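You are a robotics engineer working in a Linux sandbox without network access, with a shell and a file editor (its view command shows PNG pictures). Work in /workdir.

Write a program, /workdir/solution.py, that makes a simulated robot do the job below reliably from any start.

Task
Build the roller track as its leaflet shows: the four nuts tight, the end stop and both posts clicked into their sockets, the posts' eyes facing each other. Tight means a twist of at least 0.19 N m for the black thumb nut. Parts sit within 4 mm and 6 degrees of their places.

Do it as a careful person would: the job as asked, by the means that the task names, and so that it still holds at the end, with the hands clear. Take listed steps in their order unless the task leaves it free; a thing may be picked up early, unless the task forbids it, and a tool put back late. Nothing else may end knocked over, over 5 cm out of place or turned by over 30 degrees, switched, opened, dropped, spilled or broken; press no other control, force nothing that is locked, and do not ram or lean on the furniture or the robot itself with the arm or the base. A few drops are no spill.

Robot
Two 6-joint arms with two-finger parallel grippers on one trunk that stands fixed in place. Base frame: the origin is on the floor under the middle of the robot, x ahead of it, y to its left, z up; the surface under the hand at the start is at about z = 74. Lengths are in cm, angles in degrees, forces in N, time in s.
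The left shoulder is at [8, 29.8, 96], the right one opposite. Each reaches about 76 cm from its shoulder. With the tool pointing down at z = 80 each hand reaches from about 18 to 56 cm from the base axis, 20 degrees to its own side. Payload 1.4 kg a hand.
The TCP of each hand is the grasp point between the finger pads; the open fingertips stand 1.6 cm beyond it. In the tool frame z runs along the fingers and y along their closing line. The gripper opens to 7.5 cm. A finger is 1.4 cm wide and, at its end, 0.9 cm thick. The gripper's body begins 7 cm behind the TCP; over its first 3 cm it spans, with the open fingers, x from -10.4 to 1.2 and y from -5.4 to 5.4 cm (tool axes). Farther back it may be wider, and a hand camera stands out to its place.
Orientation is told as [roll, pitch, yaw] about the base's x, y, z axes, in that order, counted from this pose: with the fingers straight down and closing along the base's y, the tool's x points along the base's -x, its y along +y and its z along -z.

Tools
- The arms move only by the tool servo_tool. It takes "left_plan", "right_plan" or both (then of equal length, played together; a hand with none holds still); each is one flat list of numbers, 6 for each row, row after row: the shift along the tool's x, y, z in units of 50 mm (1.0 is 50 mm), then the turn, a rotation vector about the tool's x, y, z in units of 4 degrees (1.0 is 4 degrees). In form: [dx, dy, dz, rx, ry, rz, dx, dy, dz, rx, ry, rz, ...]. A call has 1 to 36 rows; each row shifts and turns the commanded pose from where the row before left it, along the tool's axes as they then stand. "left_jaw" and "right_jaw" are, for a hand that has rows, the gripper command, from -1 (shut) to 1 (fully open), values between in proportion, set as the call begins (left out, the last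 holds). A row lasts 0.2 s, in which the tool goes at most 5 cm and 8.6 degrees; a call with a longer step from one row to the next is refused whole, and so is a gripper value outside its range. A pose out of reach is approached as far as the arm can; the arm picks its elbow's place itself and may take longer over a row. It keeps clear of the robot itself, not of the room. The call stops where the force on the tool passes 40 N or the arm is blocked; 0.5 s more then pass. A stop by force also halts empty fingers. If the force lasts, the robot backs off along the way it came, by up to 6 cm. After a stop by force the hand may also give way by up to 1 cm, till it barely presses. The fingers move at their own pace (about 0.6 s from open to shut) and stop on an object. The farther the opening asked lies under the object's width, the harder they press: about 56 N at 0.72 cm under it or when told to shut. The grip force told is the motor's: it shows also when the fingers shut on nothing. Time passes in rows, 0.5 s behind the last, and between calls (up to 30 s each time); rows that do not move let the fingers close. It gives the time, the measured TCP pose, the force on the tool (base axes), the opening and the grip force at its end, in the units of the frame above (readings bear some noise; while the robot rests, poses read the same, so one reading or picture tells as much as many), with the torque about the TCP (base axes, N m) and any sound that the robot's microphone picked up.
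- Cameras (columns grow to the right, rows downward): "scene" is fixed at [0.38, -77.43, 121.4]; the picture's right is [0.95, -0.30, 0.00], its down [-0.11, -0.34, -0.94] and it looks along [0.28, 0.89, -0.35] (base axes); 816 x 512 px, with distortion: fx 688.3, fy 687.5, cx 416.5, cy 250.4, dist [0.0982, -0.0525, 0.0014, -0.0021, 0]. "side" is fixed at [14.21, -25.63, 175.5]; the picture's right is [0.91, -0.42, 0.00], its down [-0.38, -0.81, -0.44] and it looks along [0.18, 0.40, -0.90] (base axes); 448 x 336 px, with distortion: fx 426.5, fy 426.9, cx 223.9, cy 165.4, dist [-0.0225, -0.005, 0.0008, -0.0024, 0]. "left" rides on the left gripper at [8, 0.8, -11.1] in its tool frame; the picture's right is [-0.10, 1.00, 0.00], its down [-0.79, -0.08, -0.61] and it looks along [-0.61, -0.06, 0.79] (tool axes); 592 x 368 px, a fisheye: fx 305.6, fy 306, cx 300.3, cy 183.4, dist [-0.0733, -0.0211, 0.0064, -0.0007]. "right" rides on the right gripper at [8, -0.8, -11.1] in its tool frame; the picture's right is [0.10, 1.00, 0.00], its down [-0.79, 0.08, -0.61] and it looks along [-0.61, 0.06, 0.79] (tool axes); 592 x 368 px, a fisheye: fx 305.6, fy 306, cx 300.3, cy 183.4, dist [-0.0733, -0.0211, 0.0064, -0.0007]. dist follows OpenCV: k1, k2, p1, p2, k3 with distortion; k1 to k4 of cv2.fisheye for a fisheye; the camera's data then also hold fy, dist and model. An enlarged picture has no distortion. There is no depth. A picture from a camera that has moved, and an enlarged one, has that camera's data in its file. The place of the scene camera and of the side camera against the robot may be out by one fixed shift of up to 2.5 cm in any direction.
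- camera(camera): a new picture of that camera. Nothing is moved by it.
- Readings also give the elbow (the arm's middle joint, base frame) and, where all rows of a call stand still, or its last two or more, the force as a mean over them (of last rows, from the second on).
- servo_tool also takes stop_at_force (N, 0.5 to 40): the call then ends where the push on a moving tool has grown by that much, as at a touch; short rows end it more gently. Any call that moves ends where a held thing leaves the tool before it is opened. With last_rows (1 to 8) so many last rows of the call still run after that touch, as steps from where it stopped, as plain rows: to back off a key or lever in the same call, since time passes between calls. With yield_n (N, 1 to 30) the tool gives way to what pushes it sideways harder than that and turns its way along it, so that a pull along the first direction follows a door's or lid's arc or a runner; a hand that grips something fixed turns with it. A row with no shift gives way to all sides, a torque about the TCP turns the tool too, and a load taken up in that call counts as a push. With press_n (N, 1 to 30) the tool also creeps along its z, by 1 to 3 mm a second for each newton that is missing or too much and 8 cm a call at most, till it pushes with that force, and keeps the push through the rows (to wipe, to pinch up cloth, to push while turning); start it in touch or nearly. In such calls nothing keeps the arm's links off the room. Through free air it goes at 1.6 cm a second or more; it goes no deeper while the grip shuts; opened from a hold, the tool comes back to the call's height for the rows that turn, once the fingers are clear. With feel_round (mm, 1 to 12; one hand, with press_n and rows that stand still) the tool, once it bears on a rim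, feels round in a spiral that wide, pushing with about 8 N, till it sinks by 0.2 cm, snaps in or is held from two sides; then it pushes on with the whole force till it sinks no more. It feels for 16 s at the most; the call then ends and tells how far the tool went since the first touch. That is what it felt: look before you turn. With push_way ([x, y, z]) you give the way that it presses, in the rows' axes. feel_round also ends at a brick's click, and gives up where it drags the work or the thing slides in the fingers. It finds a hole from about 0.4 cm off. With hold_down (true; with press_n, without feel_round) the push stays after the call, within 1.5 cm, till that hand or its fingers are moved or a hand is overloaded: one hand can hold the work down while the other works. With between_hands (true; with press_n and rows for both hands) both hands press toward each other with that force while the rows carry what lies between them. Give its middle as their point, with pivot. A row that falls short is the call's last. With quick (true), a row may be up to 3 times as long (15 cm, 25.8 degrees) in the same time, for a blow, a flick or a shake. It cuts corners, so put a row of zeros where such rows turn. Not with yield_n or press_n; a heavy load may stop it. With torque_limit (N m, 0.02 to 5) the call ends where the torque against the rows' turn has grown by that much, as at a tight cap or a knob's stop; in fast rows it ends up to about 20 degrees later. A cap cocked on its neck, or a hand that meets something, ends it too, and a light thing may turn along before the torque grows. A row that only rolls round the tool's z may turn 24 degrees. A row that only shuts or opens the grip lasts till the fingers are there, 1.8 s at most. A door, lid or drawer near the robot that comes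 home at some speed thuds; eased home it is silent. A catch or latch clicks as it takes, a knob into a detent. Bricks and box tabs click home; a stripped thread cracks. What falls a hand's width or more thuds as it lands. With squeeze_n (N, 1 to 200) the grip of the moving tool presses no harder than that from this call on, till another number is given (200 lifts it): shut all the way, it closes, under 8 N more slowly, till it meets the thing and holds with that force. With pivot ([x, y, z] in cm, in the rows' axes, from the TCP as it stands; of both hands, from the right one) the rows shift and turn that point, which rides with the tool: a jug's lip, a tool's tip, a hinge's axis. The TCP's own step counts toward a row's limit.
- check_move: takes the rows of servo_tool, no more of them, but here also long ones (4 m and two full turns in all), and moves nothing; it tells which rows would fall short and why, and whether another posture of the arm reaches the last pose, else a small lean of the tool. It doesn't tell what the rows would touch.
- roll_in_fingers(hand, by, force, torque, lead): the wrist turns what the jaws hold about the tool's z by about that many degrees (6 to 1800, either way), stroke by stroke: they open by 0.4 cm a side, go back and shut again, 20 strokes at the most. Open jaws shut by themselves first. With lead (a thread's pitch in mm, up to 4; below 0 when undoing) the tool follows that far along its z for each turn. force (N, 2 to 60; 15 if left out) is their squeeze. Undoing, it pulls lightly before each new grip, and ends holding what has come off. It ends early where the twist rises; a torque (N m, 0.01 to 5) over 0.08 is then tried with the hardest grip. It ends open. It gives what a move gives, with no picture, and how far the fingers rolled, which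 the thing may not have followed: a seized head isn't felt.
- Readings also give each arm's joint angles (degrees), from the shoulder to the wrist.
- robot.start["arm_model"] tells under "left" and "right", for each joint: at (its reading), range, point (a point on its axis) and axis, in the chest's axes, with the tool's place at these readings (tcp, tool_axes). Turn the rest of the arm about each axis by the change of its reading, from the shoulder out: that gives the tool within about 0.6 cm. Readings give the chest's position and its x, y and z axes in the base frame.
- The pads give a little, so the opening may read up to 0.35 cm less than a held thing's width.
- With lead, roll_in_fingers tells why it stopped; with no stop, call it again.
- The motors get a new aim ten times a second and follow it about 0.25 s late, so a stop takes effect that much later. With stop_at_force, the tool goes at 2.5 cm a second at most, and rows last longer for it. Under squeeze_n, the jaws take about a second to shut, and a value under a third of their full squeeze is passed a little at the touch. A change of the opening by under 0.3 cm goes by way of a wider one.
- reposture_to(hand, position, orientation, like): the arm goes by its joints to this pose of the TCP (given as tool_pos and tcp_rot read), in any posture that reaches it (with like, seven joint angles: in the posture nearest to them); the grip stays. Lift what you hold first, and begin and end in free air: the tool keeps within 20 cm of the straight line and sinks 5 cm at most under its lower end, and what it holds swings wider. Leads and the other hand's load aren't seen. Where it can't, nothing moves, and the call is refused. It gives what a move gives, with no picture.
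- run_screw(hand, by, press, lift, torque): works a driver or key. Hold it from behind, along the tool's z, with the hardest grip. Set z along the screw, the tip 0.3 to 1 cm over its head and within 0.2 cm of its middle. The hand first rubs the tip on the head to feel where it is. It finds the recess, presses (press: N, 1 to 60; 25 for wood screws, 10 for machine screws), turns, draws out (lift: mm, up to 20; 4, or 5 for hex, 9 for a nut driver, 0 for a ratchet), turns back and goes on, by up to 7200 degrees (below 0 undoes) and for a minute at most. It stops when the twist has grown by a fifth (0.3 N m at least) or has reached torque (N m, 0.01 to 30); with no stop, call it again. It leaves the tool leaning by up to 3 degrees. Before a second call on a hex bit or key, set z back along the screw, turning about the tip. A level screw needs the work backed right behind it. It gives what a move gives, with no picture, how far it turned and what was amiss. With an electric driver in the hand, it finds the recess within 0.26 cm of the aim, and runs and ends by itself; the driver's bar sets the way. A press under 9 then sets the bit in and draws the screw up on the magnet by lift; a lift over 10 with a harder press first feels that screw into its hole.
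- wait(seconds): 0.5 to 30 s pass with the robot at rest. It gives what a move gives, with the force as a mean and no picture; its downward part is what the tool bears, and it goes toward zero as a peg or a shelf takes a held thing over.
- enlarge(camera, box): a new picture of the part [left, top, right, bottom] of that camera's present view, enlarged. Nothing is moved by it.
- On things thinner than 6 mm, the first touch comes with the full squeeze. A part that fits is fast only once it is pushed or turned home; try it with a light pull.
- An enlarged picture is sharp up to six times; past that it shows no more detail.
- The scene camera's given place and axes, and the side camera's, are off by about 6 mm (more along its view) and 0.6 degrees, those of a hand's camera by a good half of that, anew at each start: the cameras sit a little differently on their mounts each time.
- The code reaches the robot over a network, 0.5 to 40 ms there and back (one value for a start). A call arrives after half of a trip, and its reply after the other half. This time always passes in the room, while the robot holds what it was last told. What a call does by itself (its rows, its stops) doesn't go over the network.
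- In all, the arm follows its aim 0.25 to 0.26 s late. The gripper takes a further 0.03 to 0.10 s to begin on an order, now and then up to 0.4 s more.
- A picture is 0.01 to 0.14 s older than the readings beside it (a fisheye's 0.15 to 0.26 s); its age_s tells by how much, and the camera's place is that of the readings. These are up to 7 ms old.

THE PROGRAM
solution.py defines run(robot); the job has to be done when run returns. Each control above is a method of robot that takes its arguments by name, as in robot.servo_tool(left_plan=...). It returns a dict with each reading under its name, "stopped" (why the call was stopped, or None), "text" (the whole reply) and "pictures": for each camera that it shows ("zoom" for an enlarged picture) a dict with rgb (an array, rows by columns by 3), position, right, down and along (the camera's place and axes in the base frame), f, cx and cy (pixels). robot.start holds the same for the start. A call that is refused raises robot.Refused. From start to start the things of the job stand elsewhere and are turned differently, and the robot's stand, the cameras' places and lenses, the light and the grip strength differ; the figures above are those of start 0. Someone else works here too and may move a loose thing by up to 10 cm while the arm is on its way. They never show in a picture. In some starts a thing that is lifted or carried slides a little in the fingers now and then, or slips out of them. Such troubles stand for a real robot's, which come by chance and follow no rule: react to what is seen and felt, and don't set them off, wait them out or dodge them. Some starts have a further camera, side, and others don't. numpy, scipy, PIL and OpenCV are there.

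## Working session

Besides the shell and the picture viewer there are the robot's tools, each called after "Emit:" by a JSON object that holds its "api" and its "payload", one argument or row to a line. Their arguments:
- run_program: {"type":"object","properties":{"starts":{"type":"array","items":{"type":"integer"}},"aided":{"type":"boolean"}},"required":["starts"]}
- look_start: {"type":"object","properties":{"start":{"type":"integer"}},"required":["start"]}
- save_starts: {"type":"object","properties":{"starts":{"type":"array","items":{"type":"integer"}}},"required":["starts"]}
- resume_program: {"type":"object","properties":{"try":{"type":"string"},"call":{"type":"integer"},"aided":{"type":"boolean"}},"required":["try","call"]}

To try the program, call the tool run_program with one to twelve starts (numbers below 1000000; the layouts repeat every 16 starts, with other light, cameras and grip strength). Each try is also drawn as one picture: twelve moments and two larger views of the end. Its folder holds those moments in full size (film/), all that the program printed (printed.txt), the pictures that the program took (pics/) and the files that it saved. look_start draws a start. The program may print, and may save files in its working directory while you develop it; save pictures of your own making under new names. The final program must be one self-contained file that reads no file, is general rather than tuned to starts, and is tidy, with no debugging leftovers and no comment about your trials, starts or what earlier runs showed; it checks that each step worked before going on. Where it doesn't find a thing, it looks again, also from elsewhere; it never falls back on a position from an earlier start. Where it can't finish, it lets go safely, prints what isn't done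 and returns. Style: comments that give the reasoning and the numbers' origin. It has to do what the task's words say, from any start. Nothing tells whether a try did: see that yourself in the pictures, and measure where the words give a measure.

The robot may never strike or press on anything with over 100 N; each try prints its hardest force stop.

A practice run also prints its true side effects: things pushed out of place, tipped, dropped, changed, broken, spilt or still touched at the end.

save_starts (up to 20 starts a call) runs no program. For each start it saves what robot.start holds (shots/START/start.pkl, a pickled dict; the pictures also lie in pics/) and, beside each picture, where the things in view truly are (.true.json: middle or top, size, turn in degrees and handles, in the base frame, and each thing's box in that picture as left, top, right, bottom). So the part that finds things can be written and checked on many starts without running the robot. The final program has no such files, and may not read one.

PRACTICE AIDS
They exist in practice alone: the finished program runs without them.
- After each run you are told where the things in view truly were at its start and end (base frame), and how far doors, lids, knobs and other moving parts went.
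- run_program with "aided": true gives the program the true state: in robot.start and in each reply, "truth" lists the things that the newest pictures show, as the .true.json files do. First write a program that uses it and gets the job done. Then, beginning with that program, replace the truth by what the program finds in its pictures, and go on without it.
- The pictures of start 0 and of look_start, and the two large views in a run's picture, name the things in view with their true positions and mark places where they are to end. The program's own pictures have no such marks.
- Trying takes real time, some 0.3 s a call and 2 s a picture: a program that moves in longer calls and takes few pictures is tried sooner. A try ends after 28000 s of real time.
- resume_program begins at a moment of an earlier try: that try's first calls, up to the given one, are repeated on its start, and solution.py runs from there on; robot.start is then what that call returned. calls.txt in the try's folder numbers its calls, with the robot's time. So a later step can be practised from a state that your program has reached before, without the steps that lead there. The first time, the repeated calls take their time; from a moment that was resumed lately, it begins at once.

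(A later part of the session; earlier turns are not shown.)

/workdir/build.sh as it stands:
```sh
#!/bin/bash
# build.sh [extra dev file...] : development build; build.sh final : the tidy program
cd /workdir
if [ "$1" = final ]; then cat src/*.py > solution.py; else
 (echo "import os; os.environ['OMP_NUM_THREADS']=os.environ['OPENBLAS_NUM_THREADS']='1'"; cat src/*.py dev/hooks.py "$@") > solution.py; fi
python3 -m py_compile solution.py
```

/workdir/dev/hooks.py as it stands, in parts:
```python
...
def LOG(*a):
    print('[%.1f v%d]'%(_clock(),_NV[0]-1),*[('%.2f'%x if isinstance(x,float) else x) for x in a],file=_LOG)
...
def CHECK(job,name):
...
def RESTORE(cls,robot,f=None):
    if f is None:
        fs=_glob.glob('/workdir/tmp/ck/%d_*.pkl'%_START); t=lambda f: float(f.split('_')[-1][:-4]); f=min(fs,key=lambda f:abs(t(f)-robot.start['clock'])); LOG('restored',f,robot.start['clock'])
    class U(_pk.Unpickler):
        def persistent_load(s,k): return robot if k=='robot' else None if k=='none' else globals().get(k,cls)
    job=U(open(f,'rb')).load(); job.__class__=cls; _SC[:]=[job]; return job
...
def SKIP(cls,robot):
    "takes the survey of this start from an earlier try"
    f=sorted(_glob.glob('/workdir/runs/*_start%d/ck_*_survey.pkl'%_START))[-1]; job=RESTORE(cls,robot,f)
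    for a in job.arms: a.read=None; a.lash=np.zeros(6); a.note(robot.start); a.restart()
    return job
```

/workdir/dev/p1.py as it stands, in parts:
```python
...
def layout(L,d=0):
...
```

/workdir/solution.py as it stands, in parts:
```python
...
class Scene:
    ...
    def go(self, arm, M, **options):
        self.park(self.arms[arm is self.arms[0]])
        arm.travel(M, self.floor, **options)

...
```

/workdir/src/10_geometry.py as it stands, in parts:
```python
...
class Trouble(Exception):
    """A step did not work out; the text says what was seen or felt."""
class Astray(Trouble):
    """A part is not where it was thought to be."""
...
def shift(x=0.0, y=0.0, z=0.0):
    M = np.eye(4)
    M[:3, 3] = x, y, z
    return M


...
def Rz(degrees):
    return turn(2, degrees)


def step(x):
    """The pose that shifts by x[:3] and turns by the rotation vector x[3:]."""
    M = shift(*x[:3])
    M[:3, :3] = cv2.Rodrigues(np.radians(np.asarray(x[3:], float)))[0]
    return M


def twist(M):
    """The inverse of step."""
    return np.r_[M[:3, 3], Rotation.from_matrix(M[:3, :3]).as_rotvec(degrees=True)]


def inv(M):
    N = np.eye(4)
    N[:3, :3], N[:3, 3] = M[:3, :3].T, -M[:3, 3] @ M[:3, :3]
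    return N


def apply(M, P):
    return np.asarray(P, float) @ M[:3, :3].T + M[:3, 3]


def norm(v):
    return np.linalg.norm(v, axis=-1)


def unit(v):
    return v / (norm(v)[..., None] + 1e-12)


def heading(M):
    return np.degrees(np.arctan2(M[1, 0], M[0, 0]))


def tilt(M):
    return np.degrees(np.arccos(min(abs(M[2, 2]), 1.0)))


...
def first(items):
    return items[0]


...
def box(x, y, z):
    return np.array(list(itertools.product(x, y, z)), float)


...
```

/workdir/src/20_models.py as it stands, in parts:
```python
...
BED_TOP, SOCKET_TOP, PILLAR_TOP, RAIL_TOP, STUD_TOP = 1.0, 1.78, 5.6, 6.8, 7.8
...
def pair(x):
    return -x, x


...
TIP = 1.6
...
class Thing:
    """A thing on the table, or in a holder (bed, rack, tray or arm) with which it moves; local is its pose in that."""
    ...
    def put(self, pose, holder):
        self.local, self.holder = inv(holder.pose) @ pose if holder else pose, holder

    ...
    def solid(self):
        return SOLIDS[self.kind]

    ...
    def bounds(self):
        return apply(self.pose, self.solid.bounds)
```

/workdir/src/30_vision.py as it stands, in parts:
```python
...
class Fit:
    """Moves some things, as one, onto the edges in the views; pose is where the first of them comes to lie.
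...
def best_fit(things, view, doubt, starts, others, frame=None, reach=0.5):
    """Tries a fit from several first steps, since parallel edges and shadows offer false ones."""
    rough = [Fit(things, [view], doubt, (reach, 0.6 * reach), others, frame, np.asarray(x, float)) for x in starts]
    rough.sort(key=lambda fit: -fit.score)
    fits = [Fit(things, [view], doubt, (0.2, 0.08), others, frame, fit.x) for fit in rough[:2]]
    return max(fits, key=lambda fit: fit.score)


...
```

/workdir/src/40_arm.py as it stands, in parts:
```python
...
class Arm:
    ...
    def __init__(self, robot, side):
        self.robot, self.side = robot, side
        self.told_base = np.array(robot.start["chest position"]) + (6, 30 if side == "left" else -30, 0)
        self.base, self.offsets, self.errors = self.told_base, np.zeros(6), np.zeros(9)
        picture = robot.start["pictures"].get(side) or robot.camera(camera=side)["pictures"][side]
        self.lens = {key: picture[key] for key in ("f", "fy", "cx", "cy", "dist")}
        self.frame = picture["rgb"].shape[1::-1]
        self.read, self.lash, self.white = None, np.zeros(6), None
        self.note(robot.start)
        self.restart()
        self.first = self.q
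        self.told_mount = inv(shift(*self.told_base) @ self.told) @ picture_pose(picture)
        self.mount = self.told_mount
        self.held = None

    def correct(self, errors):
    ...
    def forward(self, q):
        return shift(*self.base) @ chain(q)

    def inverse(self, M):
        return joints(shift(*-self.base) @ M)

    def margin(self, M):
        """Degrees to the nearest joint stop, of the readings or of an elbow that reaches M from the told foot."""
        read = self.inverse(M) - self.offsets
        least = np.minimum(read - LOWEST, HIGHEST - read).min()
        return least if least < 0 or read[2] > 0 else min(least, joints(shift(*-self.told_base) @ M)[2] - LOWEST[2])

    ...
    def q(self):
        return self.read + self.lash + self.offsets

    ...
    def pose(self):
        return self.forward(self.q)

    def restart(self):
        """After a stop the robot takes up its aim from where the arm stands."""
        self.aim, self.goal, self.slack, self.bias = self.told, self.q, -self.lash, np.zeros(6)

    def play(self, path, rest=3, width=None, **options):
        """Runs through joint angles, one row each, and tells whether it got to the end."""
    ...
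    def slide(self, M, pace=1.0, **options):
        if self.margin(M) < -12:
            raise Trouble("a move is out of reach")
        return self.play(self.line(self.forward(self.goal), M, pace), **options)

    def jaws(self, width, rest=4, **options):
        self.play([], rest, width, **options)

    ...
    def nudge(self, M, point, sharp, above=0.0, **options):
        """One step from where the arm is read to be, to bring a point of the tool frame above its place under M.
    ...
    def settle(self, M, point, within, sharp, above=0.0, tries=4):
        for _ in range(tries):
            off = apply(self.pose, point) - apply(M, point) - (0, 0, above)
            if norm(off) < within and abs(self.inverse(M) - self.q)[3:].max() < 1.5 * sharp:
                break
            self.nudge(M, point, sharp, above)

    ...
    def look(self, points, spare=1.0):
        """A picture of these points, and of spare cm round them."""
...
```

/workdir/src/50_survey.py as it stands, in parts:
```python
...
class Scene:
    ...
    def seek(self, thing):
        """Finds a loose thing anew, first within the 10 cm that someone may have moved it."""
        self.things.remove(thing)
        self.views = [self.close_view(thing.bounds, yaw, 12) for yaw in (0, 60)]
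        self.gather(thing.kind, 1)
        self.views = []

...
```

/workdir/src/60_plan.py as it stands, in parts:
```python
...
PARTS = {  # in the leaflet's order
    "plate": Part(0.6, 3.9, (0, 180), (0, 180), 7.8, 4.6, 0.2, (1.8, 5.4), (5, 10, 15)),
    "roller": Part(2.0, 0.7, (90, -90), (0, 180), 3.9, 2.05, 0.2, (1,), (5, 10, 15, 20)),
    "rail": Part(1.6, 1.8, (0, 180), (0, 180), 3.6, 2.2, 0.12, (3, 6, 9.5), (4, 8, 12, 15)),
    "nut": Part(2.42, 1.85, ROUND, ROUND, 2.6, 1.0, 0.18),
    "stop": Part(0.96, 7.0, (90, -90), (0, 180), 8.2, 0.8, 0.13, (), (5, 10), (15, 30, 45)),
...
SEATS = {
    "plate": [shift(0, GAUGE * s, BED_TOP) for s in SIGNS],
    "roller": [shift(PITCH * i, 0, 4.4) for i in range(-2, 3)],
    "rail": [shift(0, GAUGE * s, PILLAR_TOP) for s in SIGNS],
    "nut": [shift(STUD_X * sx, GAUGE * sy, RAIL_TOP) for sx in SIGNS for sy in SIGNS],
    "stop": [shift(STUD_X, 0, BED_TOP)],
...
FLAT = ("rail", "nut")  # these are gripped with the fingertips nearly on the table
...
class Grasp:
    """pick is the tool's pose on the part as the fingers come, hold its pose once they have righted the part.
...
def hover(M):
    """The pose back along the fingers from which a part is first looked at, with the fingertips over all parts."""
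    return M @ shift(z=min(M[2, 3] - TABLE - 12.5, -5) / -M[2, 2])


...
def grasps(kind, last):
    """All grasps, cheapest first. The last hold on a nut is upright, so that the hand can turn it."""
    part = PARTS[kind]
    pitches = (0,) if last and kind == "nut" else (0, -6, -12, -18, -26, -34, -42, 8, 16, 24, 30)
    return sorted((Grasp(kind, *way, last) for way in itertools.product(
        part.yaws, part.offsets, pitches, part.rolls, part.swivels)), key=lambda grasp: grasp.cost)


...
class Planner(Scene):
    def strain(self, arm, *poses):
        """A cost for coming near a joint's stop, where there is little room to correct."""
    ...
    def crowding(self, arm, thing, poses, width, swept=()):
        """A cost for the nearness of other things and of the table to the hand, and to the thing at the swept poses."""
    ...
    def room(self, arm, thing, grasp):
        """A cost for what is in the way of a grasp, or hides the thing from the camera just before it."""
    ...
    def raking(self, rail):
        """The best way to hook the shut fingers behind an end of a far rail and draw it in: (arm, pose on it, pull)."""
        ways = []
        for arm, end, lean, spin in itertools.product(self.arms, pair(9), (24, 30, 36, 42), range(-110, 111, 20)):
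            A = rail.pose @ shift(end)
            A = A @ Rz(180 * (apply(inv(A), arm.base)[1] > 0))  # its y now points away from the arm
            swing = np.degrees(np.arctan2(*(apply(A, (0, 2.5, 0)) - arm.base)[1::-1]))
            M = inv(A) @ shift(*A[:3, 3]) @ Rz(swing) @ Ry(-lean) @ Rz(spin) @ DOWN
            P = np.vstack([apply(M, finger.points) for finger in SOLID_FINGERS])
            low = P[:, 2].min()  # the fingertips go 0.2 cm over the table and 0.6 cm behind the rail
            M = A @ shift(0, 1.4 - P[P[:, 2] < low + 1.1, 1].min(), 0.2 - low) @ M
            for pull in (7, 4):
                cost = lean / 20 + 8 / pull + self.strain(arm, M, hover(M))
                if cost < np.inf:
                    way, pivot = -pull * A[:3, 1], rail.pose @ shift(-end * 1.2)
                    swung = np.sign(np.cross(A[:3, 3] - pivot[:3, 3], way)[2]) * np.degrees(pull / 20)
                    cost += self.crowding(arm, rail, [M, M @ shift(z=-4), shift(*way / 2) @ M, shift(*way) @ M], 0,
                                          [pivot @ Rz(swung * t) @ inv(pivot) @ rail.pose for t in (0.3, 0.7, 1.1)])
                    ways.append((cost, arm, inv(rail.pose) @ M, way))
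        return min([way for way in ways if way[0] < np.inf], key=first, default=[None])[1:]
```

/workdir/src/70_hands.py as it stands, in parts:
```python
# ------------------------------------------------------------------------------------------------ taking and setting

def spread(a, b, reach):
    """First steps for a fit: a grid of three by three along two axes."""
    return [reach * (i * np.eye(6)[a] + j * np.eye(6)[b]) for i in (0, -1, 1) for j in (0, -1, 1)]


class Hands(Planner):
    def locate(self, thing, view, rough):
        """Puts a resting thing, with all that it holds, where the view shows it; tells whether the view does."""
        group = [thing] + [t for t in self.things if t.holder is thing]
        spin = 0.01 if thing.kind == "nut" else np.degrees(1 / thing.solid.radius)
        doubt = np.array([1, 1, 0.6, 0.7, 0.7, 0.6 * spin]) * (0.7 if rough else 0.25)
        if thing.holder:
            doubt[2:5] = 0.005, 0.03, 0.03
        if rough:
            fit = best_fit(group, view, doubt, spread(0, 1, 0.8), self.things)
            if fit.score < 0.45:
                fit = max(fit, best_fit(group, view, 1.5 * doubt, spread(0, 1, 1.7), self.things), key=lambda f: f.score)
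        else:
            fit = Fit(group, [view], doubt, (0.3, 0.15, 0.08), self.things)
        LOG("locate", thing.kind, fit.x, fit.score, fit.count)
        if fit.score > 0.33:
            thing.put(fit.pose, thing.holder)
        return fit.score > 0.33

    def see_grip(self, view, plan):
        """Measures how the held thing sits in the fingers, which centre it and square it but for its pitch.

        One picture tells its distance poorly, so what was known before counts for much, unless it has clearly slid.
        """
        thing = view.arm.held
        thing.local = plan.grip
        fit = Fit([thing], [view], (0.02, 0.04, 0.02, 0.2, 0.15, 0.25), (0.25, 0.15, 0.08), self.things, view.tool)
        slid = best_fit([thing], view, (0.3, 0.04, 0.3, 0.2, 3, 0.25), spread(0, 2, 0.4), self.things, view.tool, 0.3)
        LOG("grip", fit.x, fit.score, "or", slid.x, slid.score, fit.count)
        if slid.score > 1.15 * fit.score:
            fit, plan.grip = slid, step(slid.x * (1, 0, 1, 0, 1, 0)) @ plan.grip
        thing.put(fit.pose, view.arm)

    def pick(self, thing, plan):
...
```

View /workdir/start0/pics/000_scene.png

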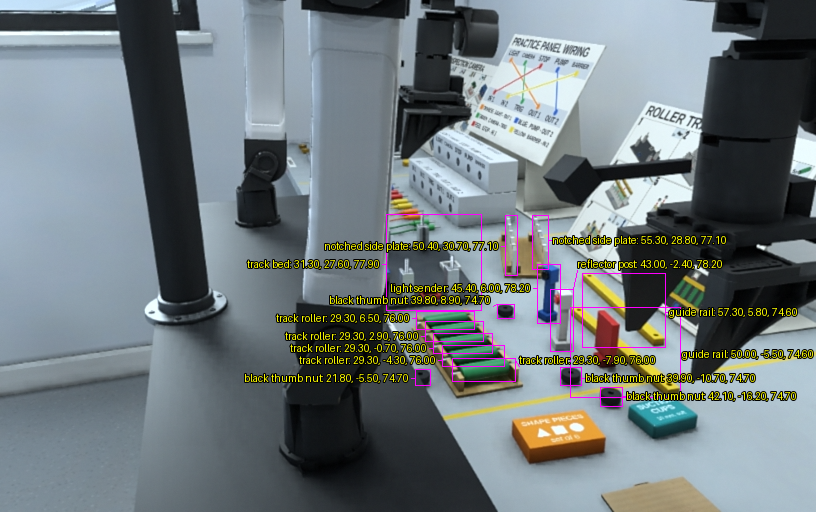

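View /workdir/start0/pics/000_side.png

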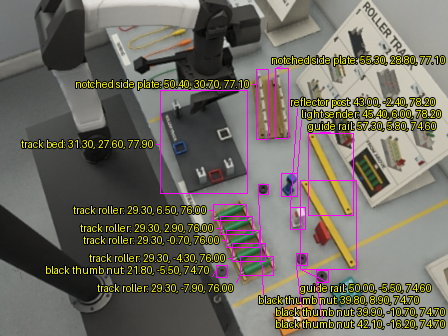

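```bash
cd /workdir && cp -r src tmp/src_before_hands && python3 - <<'P'
import re
def sub(f,a,b,n=1):
    s=open(f).read(); assert s.count(a)>=1,(f,a); open(f,'w').write(s.replace(a,b,n))
sub('src/40_arm.py','''                self.restart()
                return False
        return True
''','''                self.restart()
                if self.held and "left the tool" in self.reply["text"]:
                    raise Astray("the %s slipped out of the fingers" % self.held.kind)
                return False
        return True
''')
sub('src/60_plan.py','''    """All grasps, cheapest first. The last hold on a nut is upright, so that the hand can turn it."""
    part = PARTS[kind]
    pitches = (0,) if last and kind == "nut" else (0, -6, -12, -18, -26, -34, -42, 8, 16, 24, 30)
''','''    """All grasps, cheapest first; last tells that the part goes into its seat with them."""
    part, pitches = PARTS[kind], (0, -6, -12, -18, -26, -34, -42, 8, 16, 24, 30)
''')
sub('src/60_plan.py','''        return min([way for way in ways if way[0] < np.inf], key=first, default=[None])[1:]

''','''        return min([way for way in ways if way[0] < np.inf], key=first, default=[None])[1:]

    def stroke(self, nut, near):
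        """The arm and its poses, in the bed's frame, for a long clockwise turn of a nut; the arm near is preferred.

        A hand that leans keeps its wrist nearer to the nut's axis, so it can turn a nut farther away.
        """
        best, at = (0, None, None), shift(*nut.local[:2, 3], RAIL_TOP + 0.2)
        for arm, pitch in itertools.product(self.arms, (0, -6, -12, -18, -24)):
            hold, run = Grasp("nut", 0, 0, pitch, 0, 0, True).hold, []
            swing = np.degrees(np.arctan2(*(nut.middle - arm.base)[1::-1])) - heading(self.bed.pose)
            for yaw in range(120, -121, -8):
                M = self.bed.pose @ at @ Rz(swing + yaw) @ hold
                free = self.strain(arm, M, M @ shift(z=-3)) < 1 and self.crowding(arm, nut, [M], 3.6) < np.inf
                run = run + [at @ Rz(swing + yaw) @ hold] if free else []
                best = max(best, (min(len(run), 24) * (1 + pitch / 60) * (1 + (arm is near)), arm, run[-24:]), key=first)
        if best[0] < 3:
            raise Trouble("no arm can turn a nut there")
        return best[1:]

''')
open('src/70_hands.py','w').write('''# ------------------------------------------------------------------------------------------------ taking and setting

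def spread(a, b, reach):
    """First steps for a fit: a grid of three by three along two axes."""
    return [reach * (i * np.eye(6)[a] + j * np.eye(6)[b]) for i in (0, -1, 1) for j in (0, -1, 1)]


class Hands(Planner):
    def locate(self, thing, view, rough):
        """Puts a resting thing, with all that it holds, where the view shows it; tells whether the view does."""
        group = [thing] + [t for t in self.things if t.holder is thing]
        spin = 0.01 if thing.kind == "nut" else np.degrees(1 / thing.solid.radius)
        doubt = np.array([1, 1, 0.6, 0.7, 0.7, 0.6 * spin]) * (0.7 if rough else 0.25)
        if thing.holder:
            doubt[2:5] = 0.005, 0.03, 0.03
        if rough:
            fit = best_fit(group, view, doubt, spread(0, 1, 0.8), self.things)
            if fit.score < 0.45:
                fit = max(fit, best_fit(group, view, 1.5 * doubt, spread(0, 1, 1.7), self.things), key=lambda f: f.score)
        else:
            fit = Fit(group, [view], doubt, (0.3, 0.15, 0.08), self.things)
        LOG("locate", thing.kind, fit.x, fit.score, fit.count)
        if fit.score > 0.33:
            thing.put(fit.pose, thing.holder)
        return fit.score > 0.33 or not rough and fit.count < 30  # too little of it is in view to tell

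    def find(self, arm, thing, rough):
        """Looks at a resting thing and at what holds it. Returns how far it is from where it was expected."""
        before, view = thing.bounds, arm.look(thing.bounds, 2.5 if rough or thing.holder else 1)
        if not (self.locate(thing.holder or thing, view, rough) and (not thing.holder or self.locate(thing, view, False))):
            raise Astray("the %s does not show where it was" % thing.kind)
        return norm(thing.bounds.mean(0) - before.mean(0))

    def see_grip(self, view, plan, loose=False):
        """Measures how the held thing sits in the fingers, which centre it and square it but for its pitch.

        One picture tells its distance poorly, so what was known before counts for much, unless it has clearly slid.
        """
        thing = plan.thing
        thing.local = plan.grip
        along = 0.3 if thing.kind == "rail" else 0.02  # a rail's ends are too far off to be seen well at the pick
        fit = Fit([thing], [view], (along, 0.04, 0.02, 0.2, 0.15, 0.25), (0.25, 0.15, 0.08), self.things, view.tool)
        slid = best_fit([thing], view, (0.4, 0.04, 0.3, 0.2, 3, 0.25), spread(0, 2, 0.4), self.things, view.tool, 0.3)
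        LOG("grip", fit.x, fit.score, "or", slid.x, slid.score, fit.count)
        if slid.score > (1.03 if loose else 1.15) * fit.score:
            fit, plan.grip = slid, step(slid.x * (1, 0, 1, 0, 1, 0)) @ plan.grip
        thing.put(fit.pose, plan.arm)

    def pick(self, plan):
        arm, thing, grasp = plan.arm, plan.thing, plan.grasp
        part = PARTS[thing.kind]
        # From here the fingertips are 0.6 cm over the part's top.
        near = grasp.pick @ shift(z=part.height - TIP - thing.solid.bounds[-1, 2] - 0.6)
        self.go(arm, hover(thing.pose @ grasp.pick), width=grasp.opening)
        self.find(arm, thing, True)
        if self.room(arm, thing, grasp) == np.inf or arm.margin(thing.pose @ grasp.pick) < -1:
            raise Trouble("the %s cannot be taken as planned" % thing.kind)
        for _ in range(3):
            arm.slide(thing.pose @ near, 1.5)
            if self.find(arm, thing, False) < 0.35:
                break
        arm.settle(thing.pose @ near, (0, 0, TIP), 0.15, 0.8)
        M = thing.pose @ grasp.pick
        arm.slide(M, 1.5)
        arm.settle(M, (0, 0, TIP / 2), 0.12, 0.8, tries=2)
        LOG("down", twist(inv(M) @ arm.pose), arm.force)
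        # As a rolled hand shuts, its lower fingertip leaves the table; so it follows down, to keep the upper one low.
        sink = 0.02 * abs(grasp.roll) * (thing.kind in FLAT)
        arm.play([arm.inverse(shift(z=-sink) @ arm.forward(arm.goal))], 5, 0, squeeze_n=200)
        LOG("shut", arm.width, arm.reply[arm.side + "_grip_force"], twist(inv(M) @ arm.pose))
        if abs(arm.width - part.width + 0.1) > 0.35:
            raise Astray("the fingers shut to %.1f cm on the %s" % (arm.width, thing.kind))
        plan.grip = step(twist(inv(arm.pose) @ M) * (1, 0, 1, 0, 1, 0)) @ inv(grasp.hold)
        arm.held, thing.holder, thing.local = thing, arm, plan.grip
        arm.slide(shift(z=2.5) @ M, 1.3)
        self.see_grip(arm.look(thing.bounds, 0.8), plan, bool(grasp.roll or grasp.swivel))

    def release(self, arm, holder):
        thing = arm.held
        thing.put(thing.pose, holder)
        arm.held = None
        arm.jaws(PARTS[thing.kind].width + 0.7)
        arm.slide(arm.forward(arm.goal) @ shift(z=-4), 1.5)

    def set_down(self, plan):
        """Stands the held part on its spot. The soft arm is aimed 0.3 cm too low, so that the part surely bears."""
        arm, M = plan.arm, plan.goal @ inv(plan.thing.local)
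        self.go(arm, shift(z=1.5) @ M)
        arm.settle(M, plan.thing.local[:3, 3], 0.3, 1, 1.0, 2)
        arm.nudge(M, plan.thing.local[:3, 3], 9, -0.3)
        LOG("set", twist(inv(plan.goal) @ plan.thing.pose), arm.force)
        self.release(arm, None)
        self.find(arm, plan.thing, True)

    def rake(self, rail, arm, hook, pull):
        self.go(arm, hover(rail.pose @ hook), width=0)
        self.find(arm, rail, True)
        M = rail.pose @ hook
        arm.slide(M @ shift(z=-2.5), 1.5)
        arm.settle(M @ shift(z=-2.5), (0, 0, TIP), 0.2, 1, tries=2)
        arm.slide(M, 1.5)
        LOG("hook", twist(inv(M) @ arm.pose), arm.force)
        arm.slide(shift(*pull) @ M, 0.6)
        LOG("raked", twist(inv(shift(*pull) @ M) @ arm.pose), arm.force)
        arm.slide(shift(*pull * 0.9 + (0, 0, 4)) @ M, 1.5)
        self.seek(rail)

    def misfit(self, thing, seat):
        """The steps of a part's ends from their places in the seat, in the bed's frame."""
        P = thing.solid.bounds[::2] * ((0, 1, 0) if thing.kind == "roller" else (1, 1, 0))
        return apply(inv(self.bed.pose) @ thing.pose, P) - apply(seat, P)

    def sight_seat(self, plan, rough=False):
        """One picture of the held part and the bed, which tells the one's place against the other."""
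        thing, goal = plan.thing, self.bed.pose @ plan.seat
        view = plan.arm.look(np.vstack([thing.bounds, apply(goal, thing.solid.bounds),
                                        apply(goal, box(pair(4), pair(4), [0]))]), 1.5)
        if not (self.locate(self.bed, view, rough) or not rough and self.locate(self.bed, view, True)):
            raise Trouble("the bed does not show where it was")
        self.see_grip(view, plan)

    def over_seat(self, plan, x=0.0, y=0.0, z=0.0):
        """The tool's pose that has the held part so far from its seat, along the bed's axes."""
        return self.bed.pose @ shift(x, y, z) @ plan.seat @ inv(plan.thing.local)

    def align(self, plan, aside):
        """Brings the held part to 0.4 cm over where it would meet its seat, and so far aside."""
        thing, part = plan.thing, PARTS[plan.thing.kind]
        sharp = np.array([0.5, 0.5, np.degrees(0.04 / norm(thing.solid.bounds[0, :2]))])
        for _ in range(4):
            off = self.misfit(thing, plan.seat) - (*aside, part.entry + 0.4)
            LOG("  off", off[[0, 3]].ravel(), plan.arm.force)
            if norm(off[:, :2]).max() < 0.6 * part.play and abs(off[:, 2]).max() < 0.3:
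                break
            square = norm((off - off.mean(0))[:, :2]).max() < 0.4 * part.play and np.ptp(off[:, 2]) < 0.2
            plan.arm.nudge(self.over_seat(plan, *aside, part.entry), thing.local[:3, 3], 9 if square else sharp, 0.4)

    def insert(self, plan):
        """Tries the part in its seat with light pecks, each aimed by a new picture, and lowers it once it goes in."""
        arm, thing, part = plan.arm, plan.thing, PARTS[plan.thing.kind]
        self.go(arm, self.over_seat(plan, z=part.clear))
        self.sight_seat(plan, True)
        if thing.kind == "stop":  # it has only 0.2 cm to spare between the nuts, so it comes in from the track's end
            arm.slide(self.over_seat(plan, 1.7, 0, part.clear), 1.5)
            arm.slide(self.over_seat(plan, 1.7, 0, part.entry + 0.9), 1.5)
            self.sight_seat(plan)
            self.align(plan, (1.7, 0))
        arm.slide(self.over_seat(plan, z=part.entry + 0.6), 1.5)
        # A picture is least sure along its own direction, so later pecks vary along that first.
        away = unit((inv(self.bed.pose) @ arm.pose)[:2, 0]) * 1.2 * part.play
        for i, j in (0, 0), (0, 0), (1, 0), (-1, 0), (0, 1), (0, -1), (2, 0), (-2, 0):
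            aside = i * away + j * away[::-1] * (1, -1)
            self.align(plan, aside)
            self.sight_seat(plan)
            self.align(plan, aside)
            arm.nudge(self.over_seat(plan, *aside, part.entry), thing.local[:3, 3], 9, -0.55)
            self.sight_seat(plan)
            LOG("peck", i, j, self.misfit(thing, plan.seat)[[0, 3]].ravel(), arm.force, sound(arm))
            if self.misfit(thing, plan.seat)[:, 2].max() < part.entry - 0.3:
                break
            arm.slide(self.over_seat(plan, *aside, part.entry + 0.6))
        else:
            raise Trouble("the %s does not go in" % thing.kind)
        if thing.kind != "nut":
            arm.slide(self.over_seat(plan, z=-0.3), 0.8)
            LOG("lowered", self.misfit(thing, plan.seat)[[0, 3]].ravel(), arm.force, sound(arm))
        if thing.kind in STANDING:
            for force in (10, 18, 26, 34):
                arm.play([], 8, press_n=force, push_way=(-arm.pose[2, :3]).tolist())
                LOG("press", force, self.misfit(thing, plan.seat)[[0, 3]].ravel(), arm.force, sound(arm), arm.reply["stopped"])
                if "click" in arm.reply["text"]:
                    break
            arm.restart()
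            self.sight_seat(plan)
            LOG("pressed", self.misfit(thing, plan.seat)[[0, 3]].ravel(), arm.force)

    def inspect(self, arm, thing):
        """Measures a part on the bed; returns the fit."""
        view = arm.look(thing.bounds, 4)
        self.locate(self.bed, view, False)
        fit = Fit([thing], [view], (0.2, 0.2, 0.3, 1, 1, 1), (0.3, 0.15, 0.08), self.things)
        LOG("placed", fit.x, fit.score, fit.count)
        return fit

    def tighten(self, nut, near):
        arm, poses = self.stroke(nut, near)
        LOG("stroke", arm.side, len(poses), tilt(poses[0]))
        if arm is near:
            arm.slide(self.bed.pose @ poses[0] @ shift(z=-3), 2.5, width=3.8) if False else None
        self.go(arm, self.bed.pose @ poses[0] @ shift(z=-3), width=3.8)
        self.inspect(arm, nut)
        arm.slide(shift(z=0.2) @ self.bed.pose @ poses[0])
        tight = 0
        for k in range(30):
            path = [arm.inverse(shift(z=0.2 - 0.2 * i / len(poses)) @ self.bed.pose @ M) for i, M in enumerate(poses)]
            arm.jaws(0, 5, squeeze_n=SQUEEZE)
            before = arm.reply[arm.side + "_torque"][2], arm.width, apply(inv(self.bed.pose @ nut.local), arm.pose[:3, 3])
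            whole = arm.play(path[1:], 2, torque_limit=TWIST)
            done = int(np.argmin([abs(q[5] - arm.q[5]) for q in path]))
            LOG("turn", k, done, *before, "->", arm.reply[arm.side + "_torque"][2], apply(inv(self.bed.pose @ nut.local), arm.pose[:3, 3]), arm.force, arm.reply["stopped"], sound(arm))
            tight = 0 if whole else tight + 1
            arm.jaws(3.8)
            if tight >= 2:
                break
            arm.play(path[done::-1], 2)
            if k < 12:
                self.inspect(arm, nut)
        arm.slide(arm.forward(arm.goal) @ shift(z=-3), 1.5)
        self.inspect(arm, nut)


SQUEEZE, TWIST = 22, 0.27


def sound(arm):
    return [line for line in arm.reply["text"].split("\\n") if "sound" in line or "click" in line or "crack" in line]

''')
open('dev/e9.py','w').write('''def loop(job,kinds):
    for kind in kinds:
      for k,seat in enumerate(SEATS[kind]):
        if any(t.holder is job.bed and t.kind==kind and norm(t.local[:3,3]-seat[:3,3])<1.5 for t in job.things): continue
        if kind=='nut' and not any(t.holder is job.bed and t.kind=='rail' and t.local[1,3]*seat[1,3]>0 for t in job.things): continue
        for attempt in range(5):
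            t0=_time.process_time()
            ts=sorted([t for t in job.things if t.kind==kind and t.holder is not job.bed],key=lambda t:norm(t.middle-job.arms[0].base))
            plan=job.plan(ts,seat)
            if kind=='rail' and (not plan or plan.cost>6.5):
                r=job.raking(ts[0])
                if r:
                    LOG('RAKE',r[0].side,r[2],tilt(r[1]))
                    try: job.rake(ts[0],*r)
                    except Astray as e: LOG(e); job.seek(ts[0])
                    continue
            if not plan: LOG('NO PLAN',kind); break
            g=plan.grasp; arm=plan.arm; thing=plan.thing
            LOG('PLAN',kind,arm.side,plan.cost,g.hold[:3,3],'tilt %.0f'%tilt(g.hold),g.roll,g.swivel,'relay' if plan.seat is None else '',_time.process_time()-t0)
            try: job.pick(plan)
            except Trouble as e:
                LOG('TROUBLE',e); arm.held=None; thing.put(thing.pose,None); arm.jaws(g.opening); arm.slide(arm.pose@shift(z=-4)); job.seek(thing); continue
            if plan.seat is None: job.set_down(plan); continue
            job.insert(plan); job.release(arm,job.bed); thing.local=plan.seat; job.inspect(arm,thing)
            if kind=='nut':
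                CHECK(job,'nuton%d'%k); job.tighten(thing,arm)
            CHECK(job,'%s%d'%(kind,k)); break
KINDS={16:('stop','reflector','sender'),17:('reflector','sender','rail'),18:('rail','nut','stop'),19:('rail','nut','stop'),20:('stop','rail','nut')}
def run(robot):
    try:
        job=RESTORE(Hands,robot) if robot.start['clock']>1 else SKIP(Hands,robot)
        loop(job,KINDS[_START])
    except Exception: LOG(_tb.format_exc())
''')
P
./build.sh dev/e9.py && cd dev && timeout 300 python3 - <<'P'
from p1 import *
for L in (2,10,4):
    job=layout(L,0)
    for s in SEATS['rail']: job.things.append(Thing('rail',s,job.bed))
    for s in SEATS['nut']:
        n=Thing('nut',s,job.bed); job.things.append(n); t=time.time(); a,p=job.stroke(n,job.arms[0]); print(L,a.side,len(p),round(tilt(p[0])),round(time.time()-t,1),end=' | ')
    print()
P
```

```text
2 left 24 0 0.4 | 2 left 24 0 0.5 | 2 left 24 0 0.4 | 2 left 24 0 0.5 | 
10 left 24 0 0.6 | 10 left 24 0 0.9 | 10 left 24 0 0.4 | 10 left 24 0 0.5 | 
4 left 24 0 0.5 | 4 left 24 0 0.5 | 4 left 24 0 0.4 | 4 left 24 0 0.4 | 
```

Emit:
{"api": "run_program", "payload": {
  "starts": [16,17,18,19,20]
}}

```text
start 16: the program ran to its end; ended at 55 s after 34 calls; force stops 0; side effects: track stop is still touched; picture: runs/019_start16/film.png
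truly, at the start (base frame, cm): track bed middle [31.3, 27.6, 77.9], turned -95.0 degrees; notched side plate middle [50.4, 30.6, 77.1], turned -111.0 degrees; guide rail middle [50.0, -5.5, 74.6], turned -90.0 degrees; notched side plate middle [55.3, 28.8, 77.1], turned -111.0 degrees; guide rail middle [57.3, 5.8, 74.6], turned -96.0 degrees; track roller middle [29.3, 6.4, 76.0], turned -90.0 degrees; track roller middle [29.3, 2.8, 76.0], turned -90.0 degrees; track roller middle [29.3, -0.8, 76.0], turned -90.0 degrees; track roller middle [29.3, -4.4, 76.0], turned -90.0 degrees; track roller middle [29.3, -8.0, 76.0], turned -90.0 degrees; black thumb nut middle [39.8, 8.9, 74.7], turned 82.0 degrees; black thumb nut middle [39.9, -10.7, 74.7], turned -100.0 degrees; black thumb nut middle [21.8, -5.5, 74.7], turned -131.0 degrees; black thumb nut middle [42.1, -16.2, 74.7], turned -91.0 degrees; light sender middle [45.4, 6.0, 78.2], turned 102.0 degrees; reflector post middle [43.0, -2.4, 78.2], turned -102.0 degrees
truly, at the end (base frame, cm): track bed middle [31.3, 27.6, 77.9], turned -95.0 degrees; notched side plate middle [50.4, 30.6, 77.1], turned -111.0 degrees; guide rail middle [50.0, -5.5, 74.6], turned -90.0 degrees; notched side plate middle [55.3, 28.8, 77.1], turned -111.0 degrees; guide rail middle [57.3, 5.8, 74.6], turned -96.0 degrees; track roller middle [29.3, 6.4, 76.0], turned -90.0 degrees; track roller middle [29.3, 2.8, 76.0], turned -90.0 degrees; track roller middle [29.3, -0.8, 76.0], turned -90.0 degrees; track roller middle [29.3, -4.4, 76.0], turned -90.0 degrees; track roller middle [29.3, -8.0, 76.0], turned -90.0 degrees; black thumb nut middle [39.8, 8.9, 74.7], turned 82.0 degrees; black thumb nut middle [39.9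, -10.7, 74.7], turned -100.0 degrees; black thumb nut middle [21.8, -5.5, 74.7], turned -131.0 degrees; black thumb nut middle [42.1, -16.2, 74.7], turned -91.0 degrees; light sender middle [45.4, 6.0, 78.2], turned 102.0 degrees; reflector post middle [43.0, -2.4, 78.2], turned -102.0 degrees

start 17: the program ran to its end; ended at 38 s after 21 calls; force stops 0; side effects: track mirror on the floor; picture: runs/019_start17/film.png
truly, at the start (base frame, cm): track bed middle [43.9, 29.2, 77.9], turned -93.0 degrees; notched side plate middle [57.0, 21.1, 77.1], turned -91.0 degrees; guide rail middle [61.7, -4.5, 74.6], turned -91.0 degrees; notched side plate middle [62.2, 21.0, 77.1], turned -91.0 degrees; guide rail middle [67.2, -9.8, 74.6], turned -94.0 degrees; track roller middle [38.8, 2.6, 76.0], turned -83.0 degrees; track roller middle [39.2, -1.0, 76.0], turned -83.0 degrees; track roller middle [39.7, -4.5, 76.0], turned -83.0 degrees; track roller middle [40.1, -8.1, 76.0], turned -83.0 degrees; track roller middle [40.6, -11.7, 76.0], turned -83.0 degrees; black thumb nut middle [41.1, 11.2, 74.7], turned -69.0 degrees; black thumb nut middle [48.2, -11.5, 74.7], turned 85.0 degrees; black thumb nut middle [55.5, -16.2, 74.7], turned 92.0 degrees; black thumb nut middle [57.5, 2.1, 74.7], turned -31.0 degrees; light sender middle [48.3, -4.6, 78.2], turned 26.0 degrees; reflector post middle [68.8, 32.8, 78.2], turned 125.0 degrees
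truly, at the end (base frame, cm): track bed middle [43.9, 29.2, 77.9], turned -93.0 degrees; notched side plate middle [57.0, 21.1, 77.1], turned -91.0 degrees; guide rail middle [61.7, -4.5, 74.6], turned -91.0 degrees; notched side plate middle [62.2, 21.0, 77.1], turned -91.0 degrees; guide rail middle [67.2, -9.8, 74.6], turned -94.0 degrees; track roller middle [38.8, 2.6, 76.0], turned -83.0 degrees; track roller middle [39.2, -1.0, 76.0], turned -83.0 degrees; track roller middle [39.7, -4.5, 76.0], turned -83.0 degrees; track roller middle [40.1, -8.1, 76.0], turned -83.0 degrees; track roller middle [40.6, -11.7, 76.0], turned -83.0 degrees; black thumb nut middle [41.1, 11.2, 74.7], turned -69.0 degrees; black thumb nut middle [48.2, -11.5, 74.7], turned 85.0 degrees; black thumb nut middle [55.5, -16.2, 74.7], turned 92.0 degrees; black thumb nut middle [57.5, 2.1, 74.7], turned -31.0 degrees; light sender middle [48.3, -4.6, 78.2], turned 26.0 degrees; reflector post middle [10.7, 58.0, 1.0], turned -178.0 degrees

start 18: the program ran to its end; ended at 1565 s after 607 calls; force stops 0; side effects: none; picture: runs/019_start18/film.png
truly, at the start (base frame, cm): track bed middle [33.9, 32.3, 77.9], turned -95.0 degrees; notched side plate middle [46.7, 31.0, 77.1], turned -90.0 degrees; guide rail middle [53.2, 2.1, 74.6], turned 93.0 degrees; notched side plate middle [51.9, 31.0, 77.1], turned -90.0 degrees; guide rail middle [58.2, 8.6, 74.6], turned -87.0 degrees; track roller middle [31.1, 12.6, 76.0], turned -91.0 degrees; track roller middle [31.1, 9.0, 76.0], turned -91.0 degrees; track roller middle [31.1, 5.4, 76.0], turned -91.0 degrees; track roller middle [31.0, 1.8, 76.0], turned -91.0 degrees; track roller middle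 [31.0, -1.8, 76.0], turned -91.0 degrees; black thumb nut middle [57.1, 28.2, 74.7], turned 37.0 degrees; black thumb nut middle [50.3, 44.9, 74.7], turned 158.0 degrees; black thumb nut middle [45.5, 4.2, 74.7], turned 36.0 degrees; black thumb nut middle [33.3, -7.6, 74.7], turned 103.0 degrees; light sender middle [56.7, 23.6, 78.2], turned 83.0 degrees; reflector post middle [42.4, 14.3, 78.2], turned -72.0 degrees
truly, at the end (base frame, cm): track bed middle [33.9, 32.3, 77.9], turned -95.0 degrees; notched side plate middle [46.7, 31.0, 77.1], turned -90.0 degrees; guide rail middle [37.5, 32.0, 80.2], turned -95.0 degrees; notched side plate middle [51.9, 31.0, 77.1], turned -90.0 degrees; guide rail middle [30.4, 32.6, 80.2], turned 85.0 degrees; track roller middle [31.1, 12.6, 76.0], turned -91.0 degrees; track roller middle [31.1, 9.0, 76.0], turned -91.0 degrees; track roller middle [31.1, 5.4, 76.0], turned -91.0 degrees; track roller middle [31.0, 1.8, 76.0], turned -91.0 degrees; track roller middle [31.0, -1.8, 76.0], turned -91.0 degrees; black thumb nut middle [57.1, 28.2, 74.7], turned 37.0 degrees; black thumb nut middle [36.6, 21.2, 81.5], turned 39.0 degrees; black thumb nut middle [35.7, 41.3, 75.7], turned -12.0 degrees; black thumb nut middle [29.4, 21.8, 81.5], turned -77.0 degrees; light sender middle [56.7, 23.6, 78.2], turned 83.0 degrees; reflector post middle [42.4, 14.3, 78.2], turned -72.0 degrees

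start 19: the program ran to its end; ended at 613 s after 266 calls; force stops 0; side effects: none; picture: runs/019_start19/film.png
truly, at the start (base frame, cm): track bed middle [34.3, 36.5, 77.9], turned 91.0 degrees; notched side plate middle [50.2, 37.5, 77.1], turned -108.0 degrees; guide rail middle [50.5, -10.6, 74.6], turned -2.0 degrees; notched side plate middle [55.1, 35.9, 77.1], turned -108.0 degrees; guide rail middle [54.7, 6.9, 74.6], turned 121.0 degrees; track roller middle [29.8, 12.2, 76.0], turned -93.0 degrees; track roller middle [29.7, 8.6, 76.0], turned -93.0 degrees; track roller middle [29.5, 5.0, 76.0], turned -93.0 degrees; track roller middle [29.3, 1.4, 76.0], turned -93.0 degrees; track roller middle [29.2, -2.2, 76.0], turned -93.0 degrees; black thumb nut middle [58.4, 21.7, 74.7], turned 124.0 degrees; black thumb nut middle [20.4, 5.2, 74.7], turned -171.0 degrees; black thumb nut middle [22.4, 22.6, 74.7], turned -41.0 degrees; black thumb nut middle [22.5, -11.8, 74.7], turned -129.0 degrees; light sender middle [32.5, 19.0, 78.2], turned -160.0 degrees; reflector post middle [44.0, 20.0, 78.2], turned -4.0 degrees
truly, at the end (base frame, cm): track bed middle [34.3, 36.5, 77.9], turned 91.0 degrees; notched side plate middle [50.2, 37.5, 77.1], turned -108.0 degrees; guide rail middle [37.8, 36.5, 80.2], turned -89.0 degrees; notched side plate middle [55.1, 35.9, 77.1], turned -108.0 degrees; guide rail middle [30.6, 36.5, 80.2], turned -89.0 degrees; track roller middle [29.8, 12.2, 76.0], turned -93.0 degrees; track roller middle [29.7, 8.6, 76.0], turned -93.0 degrees; track roller middle [29.5, 5.0, 76.0], turned -93.0 degrees; track roller middle [29.3, 1.4, 76.0], turned -93.0 degrees; track roller middle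 [29.2, -2.2, 76.0], turned -93.0 degrees; black thumb nut middle [58.4, 21.7, 74.7], turned 124.0 degrees; black thumb nut middle [20.4, 5.2, 74.7], turned -171.0 degrees; black thumb nut middle [30.4, 47.2, 81.5], turned -48.0 degrees; black thumb nut middle [22.5, -11.8, 74.7], turned -129.0 degrees; light sender middle [32.5, 19.0, 78.2], turned -160.0 degrees; reflector post middle [44.0, 20.0, 78.2], turned -4.0 degrees

start 20: the program ran to its end; ended at 51 s after 37 calls; force stops 0; side effects: track stop is still touched; picture: runs/019_start20/film.png
truly, at the start (base frame, cm): track bed middle [44.6, 27.1, 77.9], turned -90.0 degrees; notched side plate middle [59.2, 30.0, 77.1], turned -92.0 degrees; guide rail middle [62.9, 1.6, 74.6], turned -85.0 degrees; notched side plate middle [64.4, 29.8, 77.1], turned -92.0 degrees; guide rail middle [67.2, 1.0, 74.6], turned -90.0 degrees; track roller middle [42.4, 5.8, 76.0], turned -96.0 degrees; track roller middle [42.1, 2.3, 76.0], turned -96.0 degrees; track roller middle [41.7, -1.3, 76.0], turned -96.0 degrees; track roller middle [41.4, -4.9, 76.0], turned -96.0 degrees; track roller middle [41.0, -8.5, 76.0], turned -96.0 degrees; black thumb nut middle [32.0, 19.3, 74.7], turned 167.0 degrees; black thumb nut middle [31.9, -9.8, 74.7], turned -114.0 degrees; black thumb nut middle [55.4, 8.8, 74.7], turned -49.0 degrees; black thumb nut middle [45.4, -14.8, 74.7], turned -32.0 degrees; light sender middle [53.6, -7.6, 78.2], turned -113.0 degrees; reflector post middle [35.8, -14.8, 78.2], turned 65.0 degrees
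truly, at the end (base frame, cm): track bed middle [44.6, 27.1, 77.9], turned -90.0 degrees; notched side plate middle [59.2, 30.0, 77.1], turned -92.0 degrees; guide rail middle [62.9, 1.6, 74.6], turned -85.0 degrees; notched side plate middle [64.4, 29.8, 77.1], turned -92.0 degrees; guide rail middle [67.2, 1.0, 74.6], turned -90.0 degrees; track roller middle [42.4, 5.8, 76.0], turned -96.0 degrees; track roller middle [42.1, 2.3, 76.0], turned -96.0 degrees; track roller middle [41.7, -1.3, 76.0], turned -96.0 degrees; track roller middle [41.4, -4.9, 76.0], turned -96.0 degrees; track roller middle [41.0, -8.5, 76.0], turned -96.0 degrees; black thumb nut middle [32.0, 19.3, 74.7], turned 167.0 degrees; black thumb nut middle [31.9, -9.8, 74.7], turned -114.0 degrees; black thumb nut middle [55.4, 8.8, 74.7], turned -49.0 degrees; black thumb nut middle [45.4, -14.8, 74.7], turned -32.0 degrees; light sender middle [53.6, -7.6, 78.2], turned -113.0 degrees; reflector post middle [35.8, -14.8, 78.2], turned 65.0 degrees
```

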